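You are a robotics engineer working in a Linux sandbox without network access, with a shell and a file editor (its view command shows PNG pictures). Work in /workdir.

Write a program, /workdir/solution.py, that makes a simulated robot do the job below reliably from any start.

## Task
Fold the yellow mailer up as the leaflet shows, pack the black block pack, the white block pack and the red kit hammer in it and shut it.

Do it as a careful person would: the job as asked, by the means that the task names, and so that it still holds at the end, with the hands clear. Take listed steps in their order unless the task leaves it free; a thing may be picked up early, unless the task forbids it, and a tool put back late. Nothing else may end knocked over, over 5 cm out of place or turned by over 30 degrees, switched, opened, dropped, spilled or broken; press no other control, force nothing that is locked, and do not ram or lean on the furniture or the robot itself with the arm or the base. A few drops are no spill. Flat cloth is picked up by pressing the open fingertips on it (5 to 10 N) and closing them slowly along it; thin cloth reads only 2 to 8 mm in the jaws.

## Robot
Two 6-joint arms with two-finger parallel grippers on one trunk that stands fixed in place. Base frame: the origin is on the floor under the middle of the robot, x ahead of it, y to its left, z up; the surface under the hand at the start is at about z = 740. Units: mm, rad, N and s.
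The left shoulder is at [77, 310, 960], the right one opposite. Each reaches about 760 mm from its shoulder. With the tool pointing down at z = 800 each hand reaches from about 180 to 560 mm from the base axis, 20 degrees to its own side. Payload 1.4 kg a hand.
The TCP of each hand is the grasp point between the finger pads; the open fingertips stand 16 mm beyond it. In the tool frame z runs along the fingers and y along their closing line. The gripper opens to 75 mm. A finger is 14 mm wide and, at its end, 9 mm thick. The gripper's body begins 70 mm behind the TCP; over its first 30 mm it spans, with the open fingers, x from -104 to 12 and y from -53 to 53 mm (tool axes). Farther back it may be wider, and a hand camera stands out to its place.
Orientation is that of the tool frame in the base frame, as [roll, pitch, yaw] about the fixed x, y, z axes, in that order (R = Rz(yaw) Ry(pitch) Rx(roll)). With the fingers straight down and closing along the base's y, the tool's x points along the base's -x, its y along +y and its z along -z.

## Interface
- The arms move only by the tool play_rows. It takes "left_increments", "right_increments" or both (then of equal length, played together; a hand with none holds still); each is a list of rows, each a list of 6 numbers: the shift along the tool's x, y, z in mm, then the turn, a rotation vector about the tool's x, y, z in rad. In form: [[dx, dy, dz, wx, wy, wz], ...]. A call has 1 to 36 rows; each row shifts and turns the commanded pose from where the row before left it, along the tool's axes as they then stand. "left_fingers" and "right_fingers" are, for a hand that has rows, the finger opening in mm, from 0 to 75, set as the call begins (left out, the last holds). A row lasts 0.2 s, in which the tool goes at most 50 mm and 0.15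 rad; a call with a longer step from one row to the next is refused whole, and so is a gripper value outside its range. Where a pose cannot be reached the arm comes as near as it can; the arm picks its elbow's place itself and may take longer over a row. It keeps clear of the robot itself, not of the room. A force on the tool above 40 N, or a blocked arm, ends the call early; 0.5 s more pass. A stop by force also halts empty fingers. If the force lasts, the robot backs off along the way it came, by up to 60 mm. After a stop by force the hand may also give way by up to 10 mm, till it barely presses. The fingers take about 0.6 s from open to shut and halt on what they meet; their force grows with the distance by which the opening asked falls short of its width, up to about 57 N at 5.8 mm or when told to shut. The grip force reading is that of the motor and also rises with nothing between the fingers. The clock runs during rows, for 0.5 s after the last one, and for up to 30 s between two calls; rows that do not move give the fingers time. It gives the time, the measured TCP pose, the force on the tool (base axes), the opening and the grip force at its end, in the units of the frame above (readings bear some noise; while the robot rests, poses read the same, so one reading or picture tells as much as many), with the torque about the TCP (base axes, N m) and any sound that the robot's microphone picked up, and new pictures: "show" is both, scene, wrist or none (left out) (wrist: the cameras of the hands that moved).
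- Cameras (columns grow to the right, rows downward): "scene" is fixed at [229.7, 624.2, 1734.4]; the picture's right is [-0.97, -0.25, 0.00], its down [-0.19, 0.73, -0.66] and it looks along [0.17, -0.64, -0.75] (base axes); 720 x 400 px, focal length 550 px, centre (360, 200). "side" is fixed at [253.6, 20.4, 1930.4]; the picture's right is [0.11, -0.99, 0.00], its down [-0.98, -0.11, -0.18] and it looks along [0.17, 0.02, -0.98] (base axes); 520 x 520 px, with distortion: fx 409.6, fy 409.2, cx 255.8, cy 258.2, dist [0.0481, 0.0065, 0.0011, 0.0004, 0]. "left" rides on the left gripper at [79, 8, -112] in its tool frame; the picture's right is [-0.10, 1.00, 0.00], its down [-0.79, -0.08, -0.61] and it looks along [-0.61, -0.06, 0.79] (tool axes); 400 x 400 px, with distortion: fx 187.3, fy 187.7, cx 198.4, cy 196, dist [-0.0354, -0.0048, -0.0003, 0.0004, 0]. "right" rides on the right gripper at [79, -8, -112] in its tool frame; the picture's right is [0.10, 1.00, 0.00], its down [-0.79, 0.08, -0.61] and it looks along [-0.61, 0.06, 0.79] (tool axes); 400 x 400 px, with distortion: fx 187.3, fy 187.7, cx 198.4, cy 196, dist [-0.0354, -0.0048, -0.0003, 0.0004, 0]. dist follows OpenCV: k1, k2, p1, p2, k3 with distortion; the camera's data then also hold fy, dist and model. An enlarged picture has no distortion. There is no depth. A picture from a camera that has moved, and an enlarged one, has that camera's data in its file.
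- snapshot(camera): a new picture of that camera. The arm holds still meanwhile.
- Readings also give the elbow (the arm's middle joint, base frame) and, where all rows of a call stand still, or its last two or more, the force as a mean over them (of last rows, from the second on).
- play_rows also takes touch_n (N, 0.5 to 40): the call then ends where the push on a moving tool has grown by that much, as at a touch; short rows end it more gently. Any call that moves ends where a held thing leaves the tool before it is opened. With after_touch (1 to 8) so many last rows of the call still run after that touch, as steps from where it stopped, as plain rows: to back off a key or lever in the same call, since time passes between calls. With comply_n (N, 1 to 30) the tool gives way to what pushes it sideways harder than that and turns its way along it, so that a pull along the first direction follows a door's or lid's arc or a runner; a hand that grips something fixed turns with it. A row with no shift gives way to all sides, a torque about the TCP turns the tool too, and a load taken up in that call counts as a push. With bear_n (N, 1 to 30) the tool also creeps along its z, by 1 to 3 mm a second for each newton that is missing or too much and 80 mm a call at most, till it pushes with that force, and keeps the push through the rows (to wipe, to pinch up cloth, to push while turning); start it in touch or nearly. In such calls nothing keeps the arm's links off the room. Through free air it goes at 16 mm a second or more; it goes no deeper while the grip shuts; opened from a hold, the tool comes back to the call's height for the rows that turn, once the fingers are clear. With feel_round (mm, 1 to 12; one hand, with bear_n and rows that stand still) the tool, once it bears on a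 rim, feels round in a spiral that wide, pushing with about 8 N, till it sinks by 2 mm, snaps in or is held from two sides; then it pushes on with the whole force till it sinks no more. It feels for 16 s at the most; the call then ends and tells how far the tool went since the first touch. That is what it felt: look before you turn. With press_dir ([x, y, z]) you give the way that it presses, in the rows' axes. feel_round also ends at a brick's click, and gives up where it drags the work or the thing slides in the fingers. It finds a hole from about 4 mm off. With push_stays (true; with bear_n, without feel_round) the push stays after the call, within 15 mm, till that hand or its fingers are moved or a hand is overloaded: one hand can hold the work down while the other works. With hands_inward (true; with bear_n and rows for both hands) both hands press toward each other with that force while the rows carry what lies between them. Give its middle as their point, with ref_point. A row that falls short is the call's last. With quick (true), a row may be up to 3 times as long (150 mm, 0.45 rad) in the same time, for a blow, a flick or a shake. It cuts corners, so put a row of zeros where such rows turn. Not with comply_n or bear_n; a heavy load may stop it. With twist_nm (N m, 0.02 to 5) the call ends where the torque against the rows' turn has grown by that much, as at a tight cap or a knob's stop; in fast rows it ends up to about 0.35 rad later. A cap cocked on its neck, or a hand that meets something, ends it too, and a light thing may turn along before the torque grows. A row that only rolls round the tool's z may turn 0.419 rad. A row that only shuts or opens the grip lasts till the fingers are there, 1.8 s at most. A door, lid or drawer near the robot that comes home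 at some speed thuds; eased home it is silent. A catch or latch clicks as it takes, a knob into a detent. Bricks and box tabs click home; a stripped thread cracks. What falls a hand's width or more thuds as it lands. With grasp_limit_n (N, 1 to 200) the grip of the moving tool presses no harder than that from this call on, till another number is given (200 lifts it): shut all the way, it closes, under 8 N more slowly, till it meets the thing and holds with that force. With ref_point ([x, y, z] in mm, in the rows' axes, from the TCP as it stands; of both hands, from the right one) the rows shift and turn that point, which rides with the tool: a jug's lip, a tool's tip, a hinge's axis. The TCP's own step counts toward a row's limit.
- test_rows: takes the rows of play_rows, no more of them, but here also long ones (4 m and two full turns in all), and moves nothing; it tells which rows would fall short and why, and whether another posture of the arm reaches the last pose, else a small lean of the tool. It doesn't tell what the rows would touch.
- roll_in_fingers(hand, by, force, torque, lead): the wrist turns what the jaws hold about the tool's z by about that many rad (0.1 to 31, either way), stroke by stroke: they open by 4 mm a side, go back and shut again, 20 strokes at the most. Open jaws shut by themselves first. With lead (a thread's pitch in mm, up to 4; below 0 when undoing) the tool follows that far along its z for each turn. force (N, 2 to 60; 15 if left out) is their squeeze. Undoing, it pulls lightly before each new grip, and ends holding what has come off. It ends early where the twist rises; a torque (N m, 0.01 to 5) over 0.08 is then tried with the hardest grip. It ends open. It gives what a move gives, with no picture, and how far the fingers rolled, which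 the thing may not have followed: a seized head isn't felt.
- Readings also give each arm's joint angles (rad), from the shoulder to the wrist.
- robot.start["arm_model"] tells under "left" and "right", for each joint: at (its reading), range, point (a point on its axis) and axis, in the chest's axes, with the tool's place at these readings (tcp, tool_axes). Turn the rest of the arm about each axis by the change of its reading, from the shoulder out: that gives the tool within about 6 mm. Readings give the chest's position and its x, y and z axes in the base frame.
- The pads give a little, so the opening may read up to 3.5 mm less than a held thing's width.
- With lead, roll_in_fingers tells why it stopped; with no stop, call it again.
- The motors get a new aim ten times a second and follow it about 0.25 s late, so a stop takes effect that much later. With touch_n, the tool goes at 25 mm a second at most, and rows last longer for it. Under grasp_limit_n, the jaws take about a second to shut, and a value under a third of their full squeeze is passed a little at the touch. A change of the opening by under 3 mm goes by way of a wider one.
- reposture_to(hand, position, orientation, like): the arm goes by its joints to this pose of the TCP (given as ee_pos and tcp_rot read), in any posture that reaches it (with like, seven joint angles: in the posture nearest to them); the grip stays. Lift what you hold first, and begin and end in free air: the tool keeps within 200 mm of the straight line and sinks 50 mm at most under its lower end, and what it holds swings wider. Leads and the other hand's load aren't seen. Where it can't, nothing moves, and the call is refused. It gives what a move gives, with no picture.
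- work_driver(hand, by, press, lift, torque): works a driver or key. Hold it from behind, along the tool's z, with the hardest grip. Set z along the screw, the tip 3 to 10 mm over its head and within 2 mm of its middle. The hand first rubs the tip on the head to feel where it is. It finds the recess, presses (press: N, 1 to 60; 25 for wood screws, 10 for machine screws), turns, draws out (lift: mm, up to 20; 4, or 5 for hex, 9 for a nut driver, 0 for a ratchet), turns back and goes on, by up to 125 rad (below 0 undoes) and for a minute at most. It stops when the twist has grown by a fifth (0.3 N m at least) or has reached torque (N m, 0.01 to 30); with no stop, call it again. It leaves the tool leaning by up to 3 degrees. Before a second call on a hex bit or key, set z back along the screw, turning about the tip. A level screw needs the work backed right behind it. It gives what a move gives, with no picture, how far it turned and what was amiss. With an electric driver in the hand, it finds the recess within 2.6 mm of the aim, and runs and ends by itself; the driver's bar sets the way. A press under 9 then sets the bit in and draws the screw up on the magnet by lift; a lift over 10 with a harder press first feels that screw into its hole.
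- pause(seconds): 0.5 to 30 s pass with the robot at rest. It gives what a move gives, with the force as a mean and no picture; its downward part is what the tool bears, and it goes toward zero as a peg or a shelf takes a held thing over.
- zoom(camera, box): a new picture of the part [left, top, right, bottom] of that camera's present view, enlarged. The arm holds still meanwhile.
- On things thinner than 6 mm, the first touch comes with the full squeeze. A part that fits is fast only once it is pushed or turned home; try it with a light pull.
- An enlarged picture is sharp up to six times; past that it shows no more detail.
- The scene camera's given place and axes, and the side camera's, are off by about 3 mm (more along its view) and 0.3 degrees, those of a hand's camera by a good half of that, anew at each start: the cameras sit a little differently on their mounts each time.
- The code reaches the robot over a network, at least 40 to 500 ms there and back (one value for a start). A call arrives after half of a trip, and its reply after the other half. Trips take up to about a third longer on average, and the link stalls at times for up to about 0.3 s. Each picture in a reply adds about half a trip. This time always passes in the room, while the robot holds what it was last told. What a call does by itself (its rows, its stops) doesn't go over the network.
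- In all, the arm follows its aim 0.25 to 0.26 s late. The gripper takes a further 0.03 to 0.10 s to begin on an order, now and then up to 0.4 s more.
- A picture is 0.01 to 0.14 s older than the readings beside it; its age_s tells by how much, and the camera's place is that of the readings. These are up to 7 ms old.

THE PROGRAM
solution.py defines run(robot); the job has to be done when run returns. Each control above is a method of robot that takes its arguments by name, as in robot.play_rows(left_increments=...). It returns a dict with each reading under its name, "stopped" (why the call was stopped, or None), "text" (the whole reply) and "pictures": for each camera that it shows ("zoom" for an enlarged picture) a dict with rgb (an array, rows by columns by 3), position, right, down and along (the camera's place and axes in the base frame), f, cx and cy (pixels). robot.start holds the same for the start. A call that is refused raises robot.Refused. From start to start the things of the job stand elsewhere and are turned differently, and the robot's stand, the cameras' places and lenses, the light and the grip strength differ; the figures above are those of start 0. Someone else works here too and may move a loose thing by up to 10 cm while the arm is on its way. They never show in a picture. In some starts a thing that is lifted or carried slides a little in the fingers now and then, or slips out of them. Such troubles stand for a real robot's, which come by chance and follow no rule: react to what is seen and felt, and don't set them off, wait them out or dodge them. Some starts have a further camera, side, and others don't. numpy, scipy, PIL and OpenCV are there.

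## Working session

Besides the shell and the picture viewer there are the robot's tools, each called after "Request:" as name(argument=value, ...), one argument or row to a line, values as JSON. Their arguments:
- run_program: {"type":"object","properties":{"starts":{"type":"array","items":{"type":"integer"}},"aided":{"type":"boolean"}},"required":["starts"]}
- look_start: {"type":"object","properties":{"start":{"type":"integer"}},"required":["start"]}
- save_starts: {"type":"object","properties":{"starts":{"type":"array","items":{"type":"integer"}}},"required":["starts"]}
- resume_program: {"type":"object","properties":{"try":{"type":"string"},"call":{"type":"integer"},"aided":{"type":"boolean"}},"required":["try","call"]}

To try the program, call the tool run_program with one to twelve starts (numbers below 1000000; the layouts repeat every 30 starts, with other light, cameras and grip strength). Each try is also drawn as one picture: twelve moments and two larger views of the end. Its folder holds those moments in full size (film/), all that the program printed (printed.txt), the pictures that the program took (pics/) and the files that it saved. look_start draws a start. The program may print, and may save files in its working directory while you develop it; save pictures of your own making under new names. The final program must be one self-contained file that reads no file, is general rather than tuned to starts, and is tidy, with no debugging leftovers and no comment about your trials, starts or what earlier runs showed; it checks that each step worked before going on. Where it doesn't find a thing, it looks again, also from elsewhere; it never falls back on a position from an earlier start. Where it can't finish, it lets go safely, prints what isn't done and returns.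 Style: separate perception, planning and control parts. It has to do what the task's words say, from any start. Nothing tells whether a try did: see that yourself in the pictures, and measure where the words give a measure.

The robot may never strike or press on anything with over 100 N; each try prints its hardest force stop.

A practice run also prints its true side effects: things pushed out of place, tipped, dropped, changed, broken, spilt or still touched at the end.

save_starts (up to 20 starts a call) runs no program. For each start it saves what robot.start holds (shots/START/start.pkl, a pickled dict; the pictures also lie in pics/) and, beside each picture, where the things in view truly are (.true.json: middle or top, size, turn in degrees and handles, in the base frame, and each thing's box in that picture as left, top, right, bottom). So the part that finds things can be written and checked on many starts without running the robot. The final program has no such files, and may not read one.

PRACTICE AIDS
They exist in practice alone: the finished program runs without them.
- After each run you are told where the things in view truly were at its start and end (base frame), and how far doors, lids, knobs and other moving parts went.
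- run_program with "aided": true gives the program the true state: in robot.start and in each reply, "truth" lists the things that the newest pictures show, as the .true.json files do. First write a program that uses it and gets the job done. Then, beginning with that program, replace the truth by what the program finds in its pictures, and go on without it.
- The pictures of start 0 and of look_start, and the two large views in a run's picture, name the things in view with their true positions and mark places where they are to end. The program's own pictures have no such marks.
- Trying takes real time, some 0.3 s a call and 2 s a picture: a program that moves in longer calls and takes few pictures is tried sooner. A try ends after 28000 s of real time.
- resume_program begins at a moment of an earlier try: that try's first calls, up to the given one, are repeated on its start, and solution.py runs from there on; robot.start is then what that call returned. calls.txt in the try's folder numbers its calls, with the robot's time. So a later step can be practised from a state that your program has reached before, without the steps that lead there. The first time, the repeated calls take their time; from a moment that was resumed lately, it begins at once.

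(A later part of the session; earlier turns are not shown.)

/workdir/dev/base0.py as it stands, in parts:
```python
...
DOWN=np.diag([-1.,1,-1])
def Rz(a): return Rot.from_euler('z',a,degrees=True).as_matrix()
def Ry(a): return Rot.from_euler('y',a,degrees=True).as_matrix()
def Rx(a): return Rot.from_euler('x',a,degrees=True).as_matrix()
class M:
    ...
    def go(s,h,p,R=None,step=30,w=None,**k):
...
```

Request:
run_program(
  starts=[0],
  aided=true,
)

```text
start 0: the program ran to its end; ended at 26 s after 25 calls; force stops 0; side effects: none; picture: runs/003_start0/film.png
truly, at the start (base frame, mm): yellow mailer middle [382.0, -214.0, 741.0], turned -98.0 degrees; black block pack middle [414.0, 159.0, 756.0], turned -121.0 degrees; yellow mailer inside top [386.0, -214.0, 743.0], turned -98.0 degrees; white block pack middle [490.0, 122.0, 756.0], turned -118.0 degrees; red kit hammer middle [605.0, 65.0, 756.0], turned -26.0 degrees; black two-by-six brick middle [374.0, 441.0, 746.0], turned -91.0 degrees; black two-by-six brick middle [324.0, 438.0, 746.0], turned 92.0 degrees; yellow two-by-two brick middle [423.0, 453.0, 746.0], turned 95.0 degrees; white base plate middle [380.0, 579.0, 742.0], turned -88.0 degrees; black two-by-four brick middle [426.0, 395.0, 746.0], turned 86.0 degrees; yellow mailer front wall middle [282.0, -200.0, 741.0], turned to 0.0 degrees (shut 90.0, open 0.0); black two-by-four brick middle [374.0, 364.0, 746.0], turned 88.0 degrees; black two-by-four brick middle [324.0, 362.0, 746.0], turned -90.0 degrees; yellow mailer left front ear middle [302.0, -66.0, 741.0], turned to -0.0 degrees (shut 90.0, open 0.0); yellow mailer left outer wall middle [403.0, -71.0, 741.0], turned to 0.0 degrees (shut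 90.0, open 0.0); black two-by-four brick middle [420.0, 329.0, 746.0], turned -88.0 degrees
truly, at the end (base frame, mm): yellow mailer middle [382.0, -214.0, 741.0], turned -98.0 degrees; black block pack middle [414.0, 159.0, 756.0], turned -121.0 degrees; yellow mailer inside top [386.0, -214.0, 743.0], turned -98.0 degrees; white block pack middle [490.0, 122.0, 756.0], turned -118.0 degrees; red kit hammer middle [605.0, 65.0, 756.0], turned -26.0 degrees; yellow mailer left back ear middle [501.0, -94.0, 741.0], turned to 0.0 degrees (shut 90.0, open 0.0); yellow mailer left outer wall middle [403.0, -71.0, 741.0], turned to 0.0 degrees (shut 90.0, open 0.0); black two-by-six brick middle [374.0, 441.0, 746.0], turned -91.0 degrees; black two-by-six brick middle [324.0, 438.0, 746.0], turned 92.0 degrees; yellow mailer left wall top middle [408.0, -33.0, 741.0], turned to 0.0 degrees (shut 90.0, open 0.0); yellow two-by-two brick middle [423.0, 453.0, 746.0], turned 95.0 degrees; white base plate middle [380.0, 579.0, 742.0], turned -88.0 degrees; yellow mailer left inner wall middle [414.0, 5.0, 741.0], turned to 0.0 degrees (shut 90.0, open 0.0); black two-by-four brick middle [426.0, 395.0, 746.0], turned 86.0 degrees; yellow mailer back wall middle [484.0, -228.0, 741.0], turned to -0.0 degrees (shut 90.0, open 0.0); black two-by-four brick middle [374.0, 364.0, 746.0], turned 88.0 degrees
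truly, parts that move: yellow mailer front wall turns from 90 (shut) to 0 (open) degrees: 0 at the start, 0 to 0 on the way, 0 at the end; yellow mailer left front ear turns from 90 (shut) to 0 (open) degrees: -0 at the start, -0 to -0 on the way, -0 at the end; yellow mailer left outer wall turns from 90 (shut) to 0 (open) degrees: 0 at the start, 0 to 0 on the way, 0 at the end; yellow mailer right inner wall turns from 90 (shut) to 0 (open) degrees: 0 at the start, 0 to 0 on the way, 0 at the end; yellow mailer right wall top turns from 90 (shut) to 0 (open) degrees: 0 at the start, 0 to 0 on the way, 0 at the end; yellow mailer back wall turns from 90 (shut) to 0 (open) degrees: -0 at the start, -0 to -0 on the way, -0 at the end; yellow mailer right outer wall turns from 90 (shut) to 0 (open) degrees: 0 at the start, 0 to 0 on the way, 0 at the end; yellow mailer right front ear turns from 90 (shut) to 0 (open) degrees: -0 at the start, -0 to -0 on the way, -0 at the end
/workdir/runs/003_start0 ['.link', 'solution.py', 'printed.txt', 'pics']
right t 3.4 cmd [ 200. -550. 1000.] err [2.1 1.6 0.9] rot [-0.1 -0.1  0.1] F [-1.2, 2.3, -2.8] w 75.1 None
time: 3.4
left_ee_pos: [350.8, 494.1, 952.8]
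left_tcp_rot: [3.124, 0.002, -3.138]
left_wrist_force: [-0.2, -0.8, 0.8]
left_torque: [-0.02, 0.0, -0.01]
left_width: 75.0
left_gripper_force: 0.0
left_joint angles: [-0.52, 0.44, 0.0, 1.395, 1.297, 1.587, -0.515]
left_elbow: [175.6, 364.7, 1199.7]
right_ee_pos: [202.1, -548.4, 1000.9]
right_tcp_rot: [3.141, 0.002, 2.096]
right_wrist_force: [-1.2, 2.3, -2.8]
right_torque: [-0.01, -0.03, 0.0]
right_width: 75.1
right_gripper_force: 0.0
right_joint angles: [-1.051, 0.223, 0.0, 1.494, 1.422, 1.571, -0.005]
right_elbow: [100.6, -368.5, 1217.6]
right joints allow a turn about the tool's z of: [2.094, -2.094]
chest position: [-0.1, -0.0, 960.0]
chest axes: [[1.0, 0.0, 0.0], [0.0, 1.0, 0.0], [0.0, 0.0, 1.0]]
right t 7.7 cmd [ 380. -210.  900.] err [-1.8 -0.4  0.3] rot [-0.  0. -0.] F [-3.5, 0.3, -0.1] w 75.1 None
['yellow mailer', 'black block pack', 'yellow mailer inside', 'white block pack', 'red kit hammer', 'yellow mailer front wall', 'yellow mailer back wall', 'yellow mailer left outer wall', 'yellow mailer right outer wall', 'black two-by-six brick', 'black two-by-six brick', 'yellow two-by-two brick', 'white base plate', 'yellow mailer left front ear', 'yellow mailer right front ear', 'yellow mailer left back ear']
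right t 11.6 cmd [ 380. -210.  900.] err [-0.5  0.2 -0.7] rot [-0.   0.3  0.5] F [1.0, 0.3, 0.1] w 75.1 None
right t 13.0 cmd [ 380. -210.  900.] err [-1.1 -0.1 -1. ] rot [-0.   0.2  0.2] F [-0.5, 0.0, -0.7] w 0.0 None
right t 13.8 cmd [ 380. -210.  900.] err [-1.1 -0.1 -1. ] rot [-0.   0.2  0.2] F [0.4, -0.4, 1.0] w 0.0 None
right t 18.2 cmd [ 450. -100.  950.] err [-0.5  0.1  0.6] rot [-0.2  0.  -0.4] F [-3.3, 0.9, 0.3] w 0.0 None
right t 22.0 cmd [ 450. -100.  950.] err [ 1.3 -0.6 -0.1] rot [-0.   0.4 -0.1] F [4.2, -1.9, -0.9] w 74.8 None
right t 23.4 cmd [ 450. -100.  950.] err [ 1.3 -0.8 -0.4] rot [ 0.1  0.5 -0. ] F [0.0, -0.3, -0.1] w 74.8 None
right t 24.2 cmd [ 450. -100.  950.] err [ 1.3 -0.8 -0.4] rot [ 0.1  0.5 -0. ] F [1.3, 0.0, 0.3] w 74.8 None
right t 25.1 cmd [ 450. -100.  950.] err [ 1.3 -0.8 -0.4] rot [0.1 0.5 0. ] F [1.5, 0.0, -0.5] w 74.8 None
right t 25.9 cmd [ 450. -100.  950.] err [ 1.3 -0.8 -0.4] rot [0.1 0.5 0. ] F [1.4, 0.8, -0.4] w 74.8 None
```

```bash
cd /workdir; ls runs/003_start0/pics | grep png | tr '\n' ' '; cat > dev/mont.py <<'E'
import sys,cv2,numpy as np
def mont(ims,cols,H=None):
    H=H or max(i.shape[0] for i in ims)
    ims=[cv2.resize(i,(round(i.shape[1]*H/i.shape[0]),H),interpolation=cv2.INTER_AREA if H<i.shape[0] else cv2.INTER_CUBIC) for i in ims]
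    rows=[np.hstack(ims[k:k+cols]) for k in range(0,len(ims),cols)]
    W=max(r.shape[1] for r in rows)
    return np.vstack([np.pad(r,((0,0),(0,W-r.shape[1]),(0,0))) for r in rows])
if __name__=='__main__':
    out,cols,H=sys.argv[1],int(sys.argv[2]),int(sys.argv[3])
    ims=[]
    for f in sys.argv[4:]:
        im=cv2.imread(f); cv2.putText(im,f.split('/')[-1][:-4],(4,14),0,.45,(0,0,255),1); ims.append(im)
    cv2.imwrite(out,mont(ims,cols,H or None))
E
```

```text
000_left.png 000_right.png 000_scene.png 000_side.png 002_zoom.png 003_zoom.png 004_zoom.png 005_zoom.png 006_zoom.png 007_right.png 007_scene.png 008_zoom.png 009_zoom.png 011_zoom.png 015_zoom.png 016_zoom.png 019_scene.png 020_side.png 022_scene.png 023_side.png 
```

```bash
cd /workdir/runs/003_start0/pics; python3 ../../../dev/mont.py /workdir/pics/m.png 2 400 008_zoom.png 011_zoom.png 015_zoom.png 019_scene.png 022_scene.png 007_scene.png;  python3 ../../../dev/mont.py /workdir/pics/m2.png 3 520 002_zoom.png 007_right.png 009_zoom.png 016_zoom.png 020_side.png 023_side.png
```

```text
(no output)
```

View /workdir/pics/m.png

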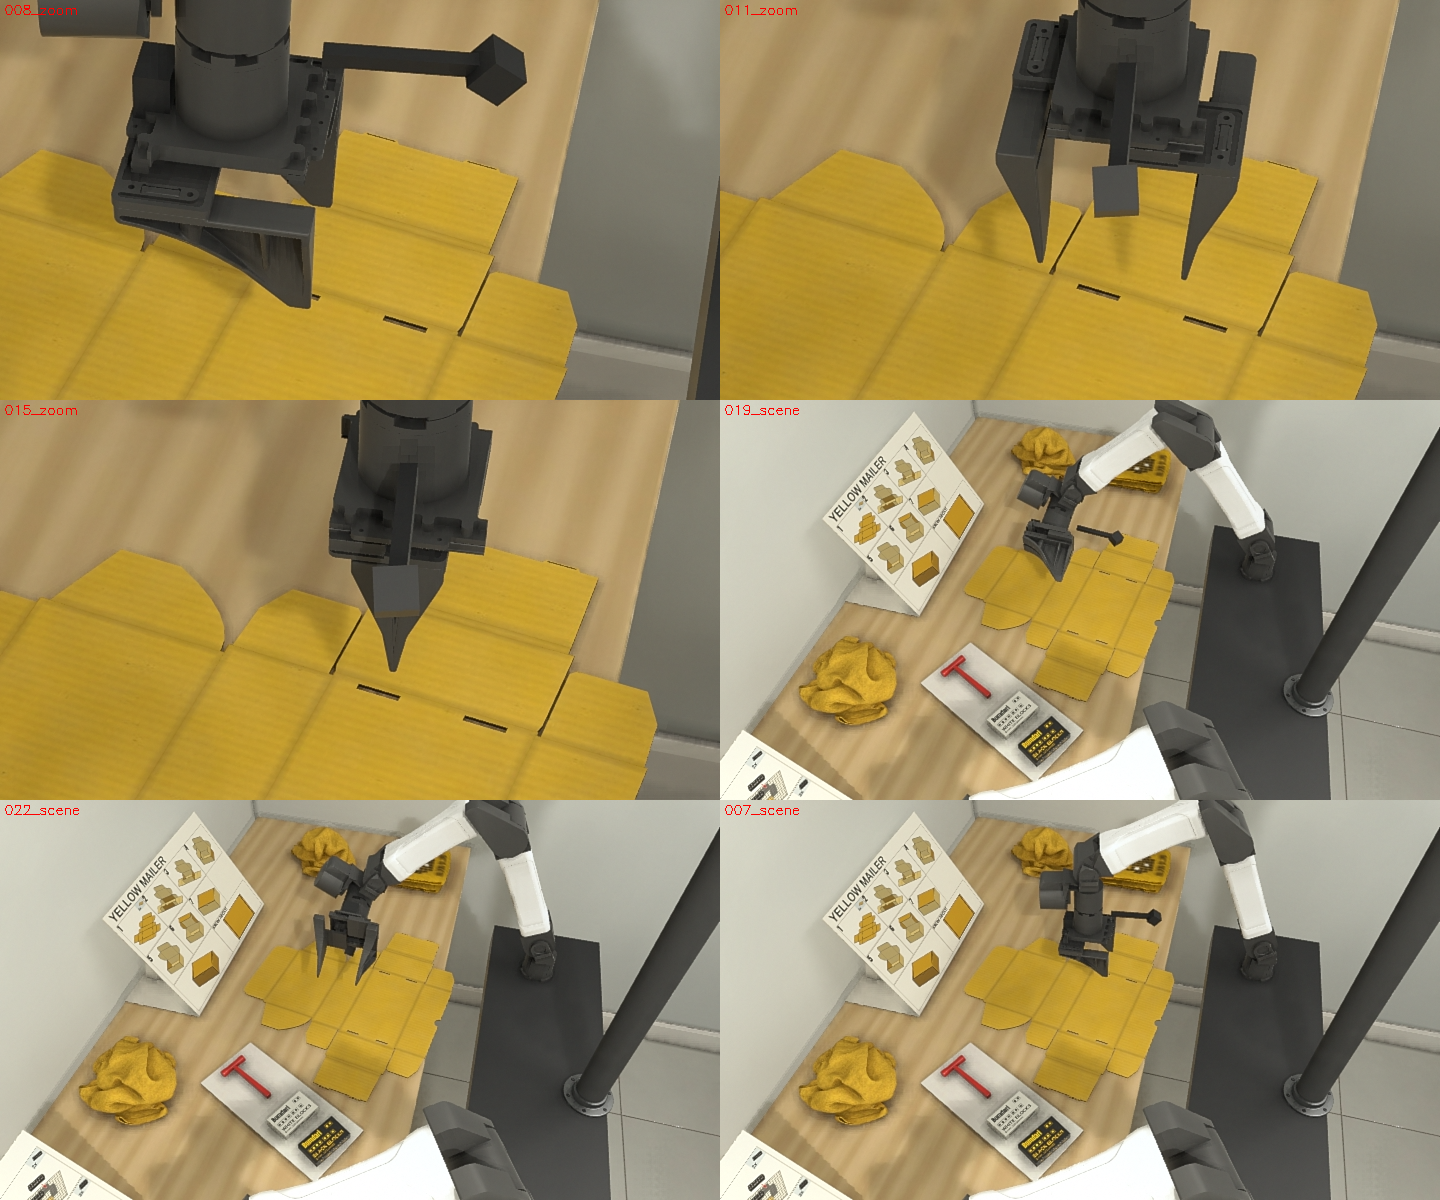

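View /workdir/pics/m2.png

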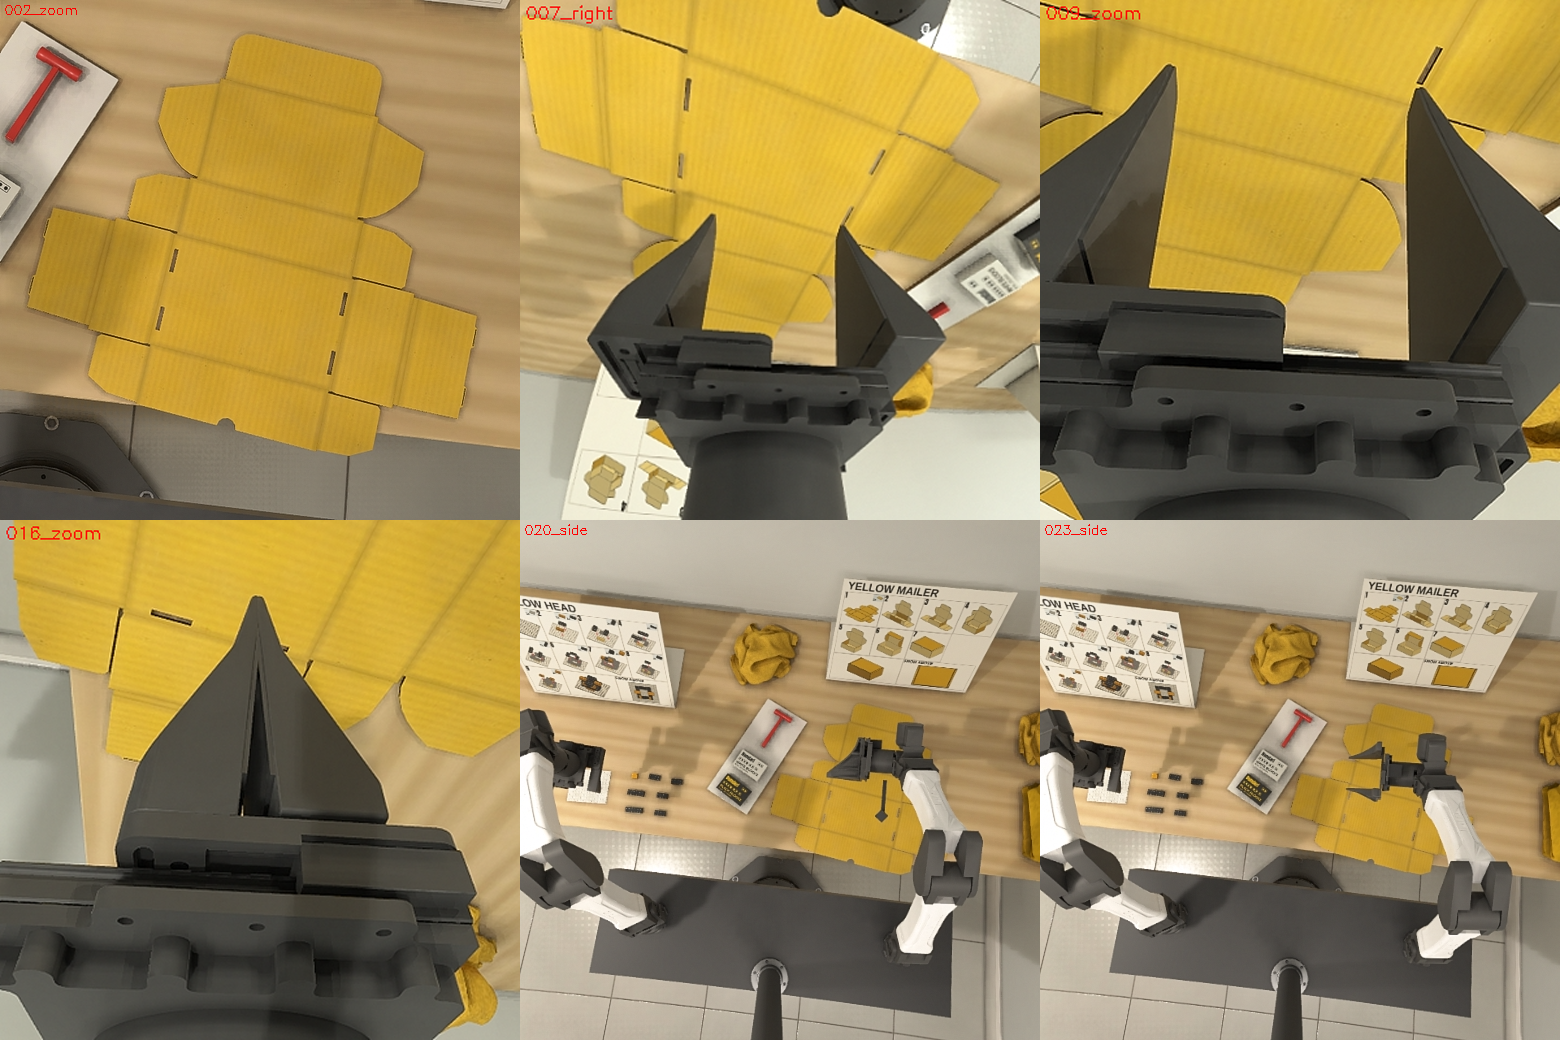

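```bash
cd /workdir; cat > dev/cam.py <<'E'
import numpy as np,cv2,json
def load(p):
    d=json.load(open(p+'.json')); d={k:(np.array(v) if isinstance(v,list) else v) for k,v in d.items()}
    d['rgb']=cv2.imread(p+'.png')[:,:,::-1]; return d
def proj(c,P):
    Q=(np.asarray(P,float)-c['position'])@np.array([c['right'],c['down'],c['along']]).T
    x,y=Q[...,0]/Q[...,2],Q[...,1]/Q[...,2]
    if 'dist' in c:
        k1,k2,p1,p2,k3=c['dist']; r=x*x+y*y; g=1+k1*r+k2*r*r+k3*r**3
        x,y=x*g+2*p1*x*y+p2*(r+2*x*x),y*g+p1*(r+2*y*y)+2*p2*x*y
    return np.stack([c['f']*x+c['cx'],c.get('fy',c['f'])*y+c['cy']],-1)
def rect(c,O,ex,ey,xr,yr,s):
    xs=np.arange(xr[0],xr[1],1/s); ys=np.arange(yr[0],yr[1],1/s)
    X,Y=np.meshgrid(xs,ys); P=np.array(O)+X[...,None]*np.array(ex)+Y[...,None]*np.array(ey)
    uv=proj(c,P).astype(np.float32)
    return cv2.remap(np.ascontiguousarray(c['rgb'][:,:,::-1]),uv[...,0],uv[...,1],cv2.INTER_CUBIC)
def grid(im,xr,yr,s,d=20):
    im=im.copy(); o=im.copy()
    for x in range(int(np.ceil(xr[0]/d))*d,xr[1],d):
        cv2.line(o,(int((x-xr[0])*s),0),(int((x-xr[0])*s),im.shape[0]),(255,0,0),1); cv2.putText(im,str(x),(int((x-xr[0])*s)+2,12),0,.4,(0,0,0),1);cv2.putText(o,str(x),(int((x-xr[0])*s)+2,12),0,.4,(0,0,0),1)
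    for y in range(int(np.ceil(yr[0]/d))*d,yr[1],d):
        cv2.line(o,(0,int((y-yr[0])*s)),(im.shape[1],int((y-yr[0])*s)),(255,0,0),1); cv2.putText(im,str(y),(2,int((y-yr[0])*s)-2),0,.4,(0,0,0),1);cv2.putText(o,str(y),(2,int((y-yr[0])*s)-2),0,.4,(0,0,0),1)
    return cv2.addWeighted(im,.75,o,.25,0)
E
cat > /tmp/a.py <<'E'
import sys; sys.path.insert(0,'/workdir/dev')
from cam import *
a=np.radians(-8.2); eu=np.array([np.cos(a),np.sin(a),0]); ev=np.array([-np.sin(a),np.cos(a),0])
xr=(-150,350); yr=(-280,280); s=3
acc=0;w=0
for k in (3,4,5,6):
    c=load(f'runs/003_start0/pics/00{k}_zoom')
    im=rect(c,[382,-214,743],eu,ev,xr,yr,s).astype(float); m=cv2.erode((im.sum(2)>0).astype(np.uint8),np.ones((9,9)))[...,None]
    acc=acc+im*m; w=w+m
im=(acc/np.maximum(w,1)).astype(np.uint8)
cv2.imwrite('pics/blank_raw.png',im)
cv2.imwrite('pics/blank.png',grid(im,xr,yr,s))
E
python3 /tmp/a.py
```

```text
(no output)
```

View /workdir/pics/blank.png

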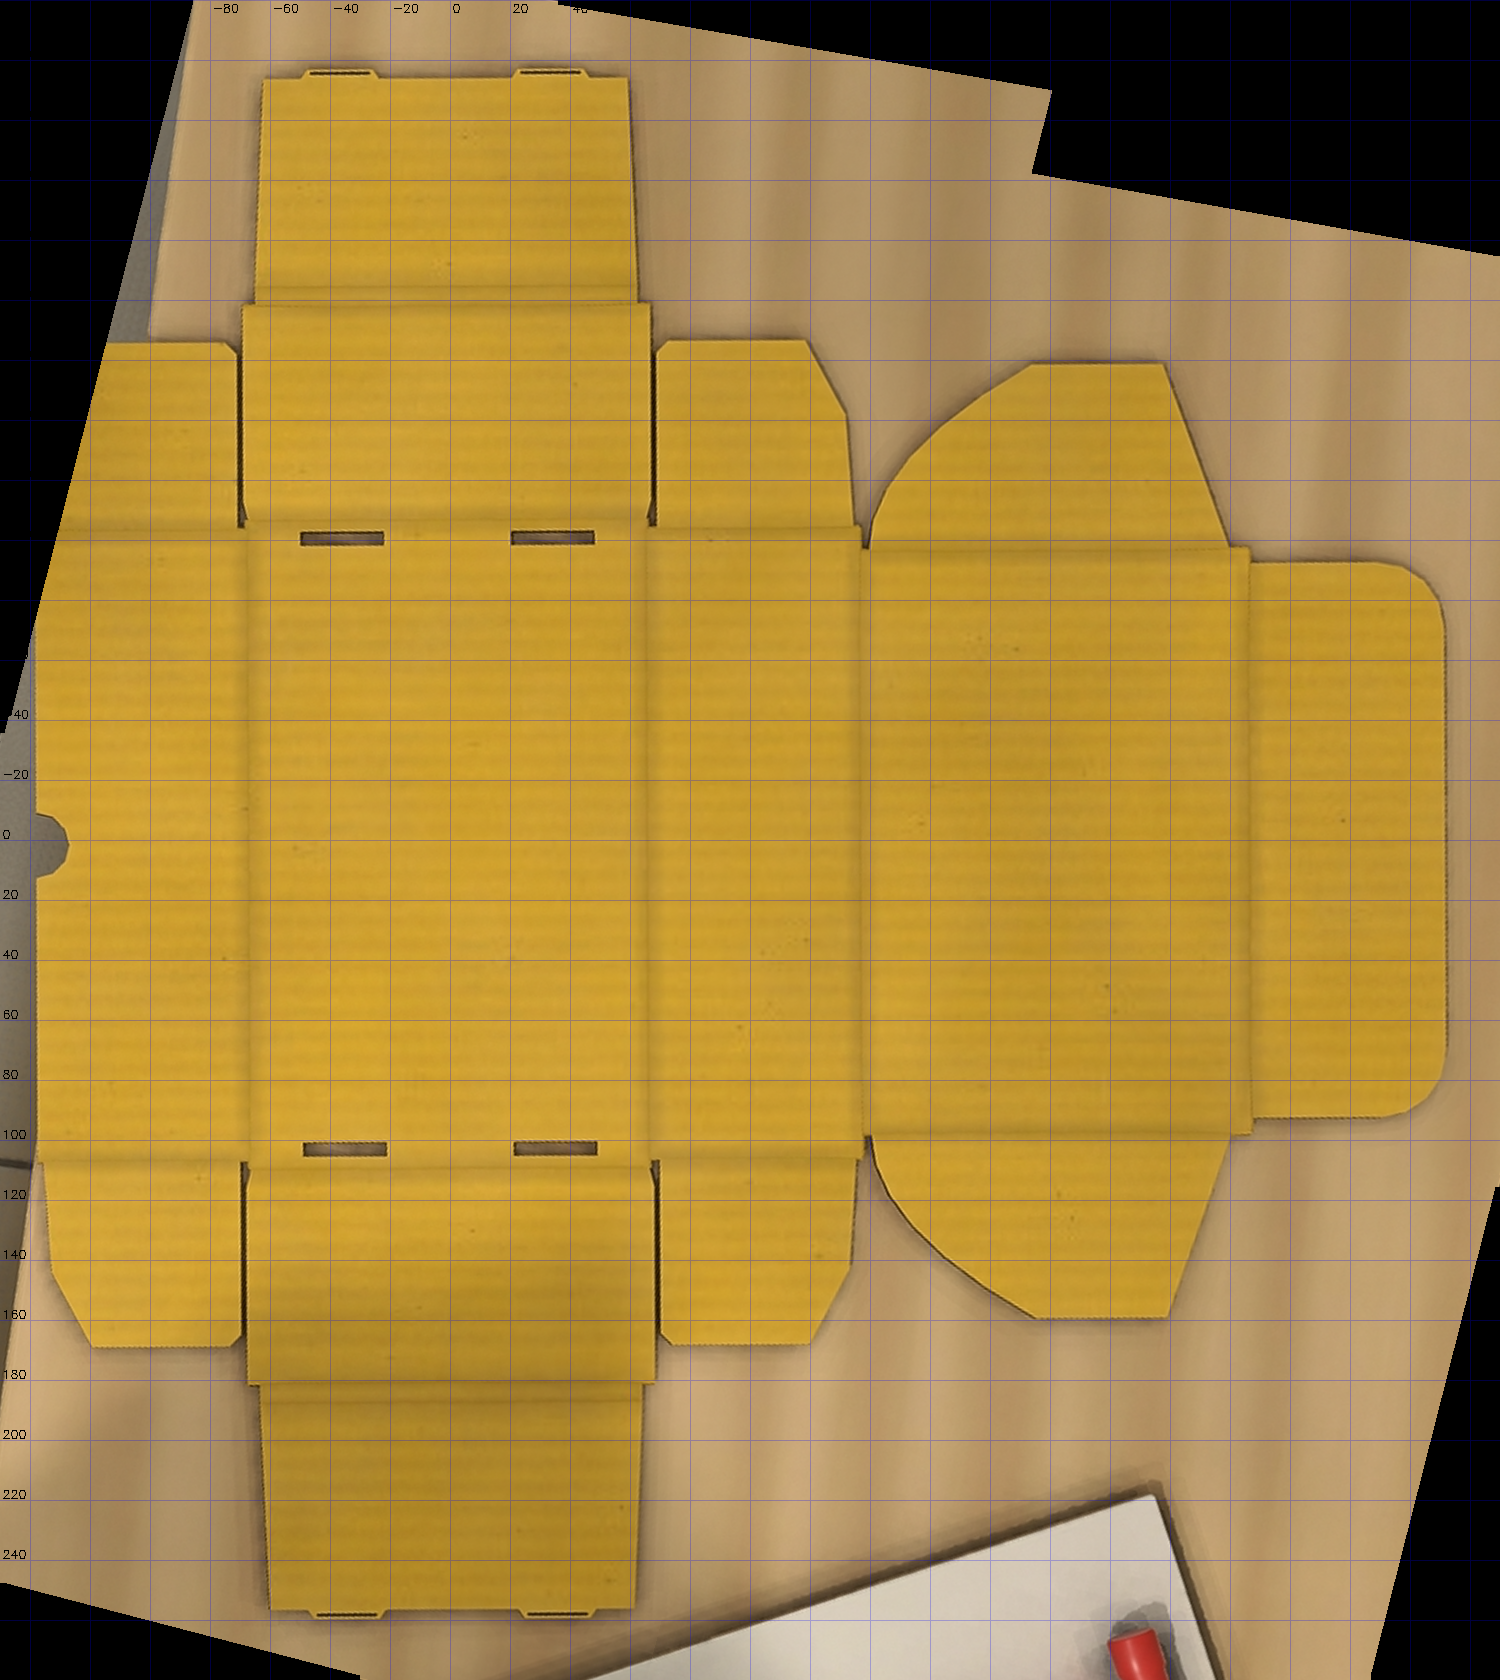

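```bash
cd /workdir
cat > /tmp/a.py <<'E'
import pickle,numpy as np
from scipy.spatial.transform import Rotation as Rot
np.set_printoptions(precision=2,suppress=True,linewidth=200)
for s in (0,1,2,3):
  st=pickle.load(open(f'shots/{s}/start.pkl','rb'))
  for h in ('left','right'):
    m=st['arm_model'][h]; q=np.array(m['at']); T=np.eye(4); P=[];A=[]
    q0=np.array([0,0,0,np.pi/2,np.pi/2,np.pi/2,0])
    for i in range(7):
        p=np.array(m['point'][i]); a=np.array(m['axis'][i])
        P.append(T[:3,:3]@p+T[:3,3]); A.append(T[:3,:3]@a)
        R=Rot.from_rotvec(a*(q0[i]-q[i])).as_matrix(); D=np.eye(4); D[:3,:3]=R; D[:3,3]=p-R@p; T=T@D
    print(s,h,[list(np.round(p,1).tolist()) for p in P],T[:3,:3]@m['tcp']+T[:3,3]); 
    if s==0: print(np.array(A)); print(T[:3,:3]@np.array(m['tool_axes']).T)
    c=st['pictures'][h]; R=Rot.from_euler('xyz',st[h+'_tcp_rot']).as_matrix()
    print('   cam',R.T@(c['position']-np.array(st[h+'_ee_pos'])),R.T@c['along'],R.T@c['right'],c['f'],c['cx'],c['cy'],c.get('dist'))
print(st.keys()); print(st['pictures']['side'].keys())
E
python3 /tmp/a.py
cat dev/base0.py - > solution.py <<'E'
def run(robot):
    import pickle
    m=M(robot); log=[]; rng=np.random.default_rng(1)
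    t=[t for t in robot.start['truth'] if t['name']=='yellow mailer'][0]; c=np.array(t['centre'])
    def shot(h):
        r=robot.snapshot(camera=h)
        log.append((h,{k:v for k,v in m.r.items() if k not in('pictures','truth','text')},r['pictures'][h]))
    for h,b in (('right',[60,-300]),('left',[60,300])):
        for i in range(14):
            for k in range(200):
                p=c+[rng.uniform(-20,130),rng.uniform(-100,130),rng.uniform(90,190)]
                d=p[:2]-b; az=np.degrees(np.arctan2(d[1],d[0])); r=np.hypot(*d)
                tilt=rng.uniform(-10,45); side=rng.uniform(-30,30); roll=rng.uniform(-90,90)
                R=Rz(az)@Ry(-tilt)@Rx(side)@Rz(roll)@DOWN
                w=p+R@[-44,0,-240]
                rr=np.hypot(np.hypot(*(w[:2]-b))-20,w[2]-960)
                cam=p+R@[79,0,-112]; al=R@[-.61,0,.79]; al=al+R@[.35,0,.25]; hit=cam+al*(743-cam[2])/al[2]
                if 250<rr<490 and np.linalg.norm(hit-c)<130 and (p+R@[-104,0,-70])[2]>830: break
            m.go(h,p,R); shot(h)
        if h=='right': m.go('right',[200,-550,1000],Rz(-60)@DOWN); m.go('left',[330,150,1000],Rz(-30)@DOWN)
    pickle.dump((t,log),open('log.pkl','wb'))
E
```

```text
0 left [[60.0, 300.0, -40.9], [80.0, 300.0, -0.0], [80.0, 300.0, 0.0], [80.0, 299.9, 264.0], [325.0, 300.0, 324.0], [364.5, 300.0, 250.0], [325.0, 300.0, 214.7]] [281.   300.07  83.71]
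[[ 0.  0. -1.]
 [-0.  1.  0.]
 [ 0.  0.  0.]
 [-0.  1. -0.]
 [-0.  1. -0.]
 [ 1.  0. -0.]
 [ 0. -0.  1.]]
[[-1. -0. -0.]
 [-0.  1.  0.]
 [ 0.  0. -1.]]
   cam [  79.95    7.99 -113.74] [-0.61 -0.06  0.79] [-0.1  1.  -0. ] 187.3 198.4 196.0 [-0.04 -0.   -0.    0.    0.  ]
0 right [[60.0, -300.0, -40.9], [80.0, -300.0, 0.0], [80.0, -300.0, 0.0], [80.0, -300.0, 264.0], [325.0, -300.0, 323.9], [364.5, -300.1, 250.0], [325.1, -300.0, 214.6]] [ 281.04 -300.03   83.66]
[[ 0.  0.  1.]
 [ 0.  1.  0.]
 [ 0.  0.  0.]
 [ 0.  1. -0.]
 [ 0.  1. -0.]
 [-1.  0.  0.]
 [-0.  0. -1.]]
[[-1.  0. -0.]
 [ 0.  1.  0.]
 [ 0.  0. -1.]]
   cam [  77.91   -6.82 -112.17] [-0.61  0.06  0.79] [ 0.1  1.  -0. ] 187.3 198.4 196.0 [-0.04 -0.   -0.    0.    0.  ]
1 left [[60.0, 300.0, -40.9], [79.9, 300.0, 0.0], [79.9, 300.0, 0.0], [80.1, 300.0, 264.0], [325.0, 300.0, 324.0], [364.5, 299.9, 250.0], [324.9, 300.0, 214.7]] [281.01 299.96  83.69]
   cam [  77.88    8.18 -114.19] [-0.61 -0.06  0.79] [-0.1  1.   0. ] 187.3 198.4 196.0 [-0.04 -0.   -0.    0.    0.  ]
1 right [[60.0, -300.0, -40.9], [80.0, -300.0, 0.0], [80.0, -300.0, 0.0], [80.0, -300.0, 263.9], [325.0, -300.0, 324.0], [364.5, -300.0, 250.0], [324.9, -300.0, 214.7]] [ 280.95 -300.03   83.68]
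   cam [  79.43   -9.22 -111.77] [-0.61  0.06  0.79] [0.1 1.  0. ] 187.3 198.4 196.0 [-0.04 -0.   -0.    0.    0.  ]
2 left [[60.0, 300.0, -40.9], [80.0, 300.0, 0.0], [80.0, 300.0, 0.0], [80.0, 300.0, 264.0], [325.0, 300.0, 324.0], [364.5, 300.0, 250.0], [325.0, 300.0, 214.7]] [280.97 299.98  83.64]
   cam [  77.73    7.96 -113.92] [-0.61 -0.06  0.79] [-0.1  1.  -0. ] 187.3 198.4 196.0 [-0.04 -0.   -0.    0.    0.  ]
2 right [[60.0, -300.0, -40.9], [80.0, -300.0, 0.0], [80.0, -300.0, 0.0], [80.0, -300.0, 264.0], [325.0, -300.0, 324.1], [364.5, -300.0, 250.1], [324.9, -300.0, 214.8]] [ 281.02 -299.97   83.76]
   cam [  79.45   -8.97 -111.72] [-0.61  0.06  0.79] [ 0.1  1.  -0. ] 187.3 198.4 196.0 [-0.04 -0.   -0.    0.    0.  ]
3 left [[60.0, 300.0, -40.9], [80.0, 300.0, 0.0], [80.0, 300.0, 0.0], [80.0, 300.0, 264.0], [324.9, 300.0, 324.1], [364.5, 300.0, 250.0], [325.0, 300.0, 214.8]] [281.06 300.02  83.76]
   cam [  78.97    8.33 -113.45] [-0.61 -0.06  0.79] [-0.1  1.  -0. ] 187.3 198.4 196.0 [-0.04 -0.   -0.    0.    0.  ]
3 right [[60.0, -300.0, -40.9], [80.0, -300.0, -0.0], [80.0, -300.0, -0.0], [80.0, -300.0, 263.9], [325.0, -300.0, 324.0], [364.5, -300.0, 250.0], [325.0, -300.0, 214.7]] [ 280.95 -300.01   83.67]
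   cam [  77.99   -8.2  -112.35] [-0.61  0.06  0.79] [0.1 1.  0. ] 187.3 198.4 196.0 [-0.04 -0.   -0.    0.    0.  ]
dict_keys(['stopped', 'text', 'time', 'left_ee_pos', 'left_tcp_rot', 'left_wrist_force', 'left_torque', 'left_width', 'left_gripper_force', 'left_joint angles', 'left_elbow', 'right_ee_pos', 'right_tcp_rot', 'right_wrist_force', 'right_torque', 'right_width', 'right_gripper_force', 'right_joint angles', 'right_elbow', 'chest position', 'chest axes', 'pictures', 'arm_model'])
dict_keys(['position', 'right', 'down', 'along', 'f', 'cx', 'cy', 'fy', 'dist', 'model', 'age_s', 'rgb'])
```

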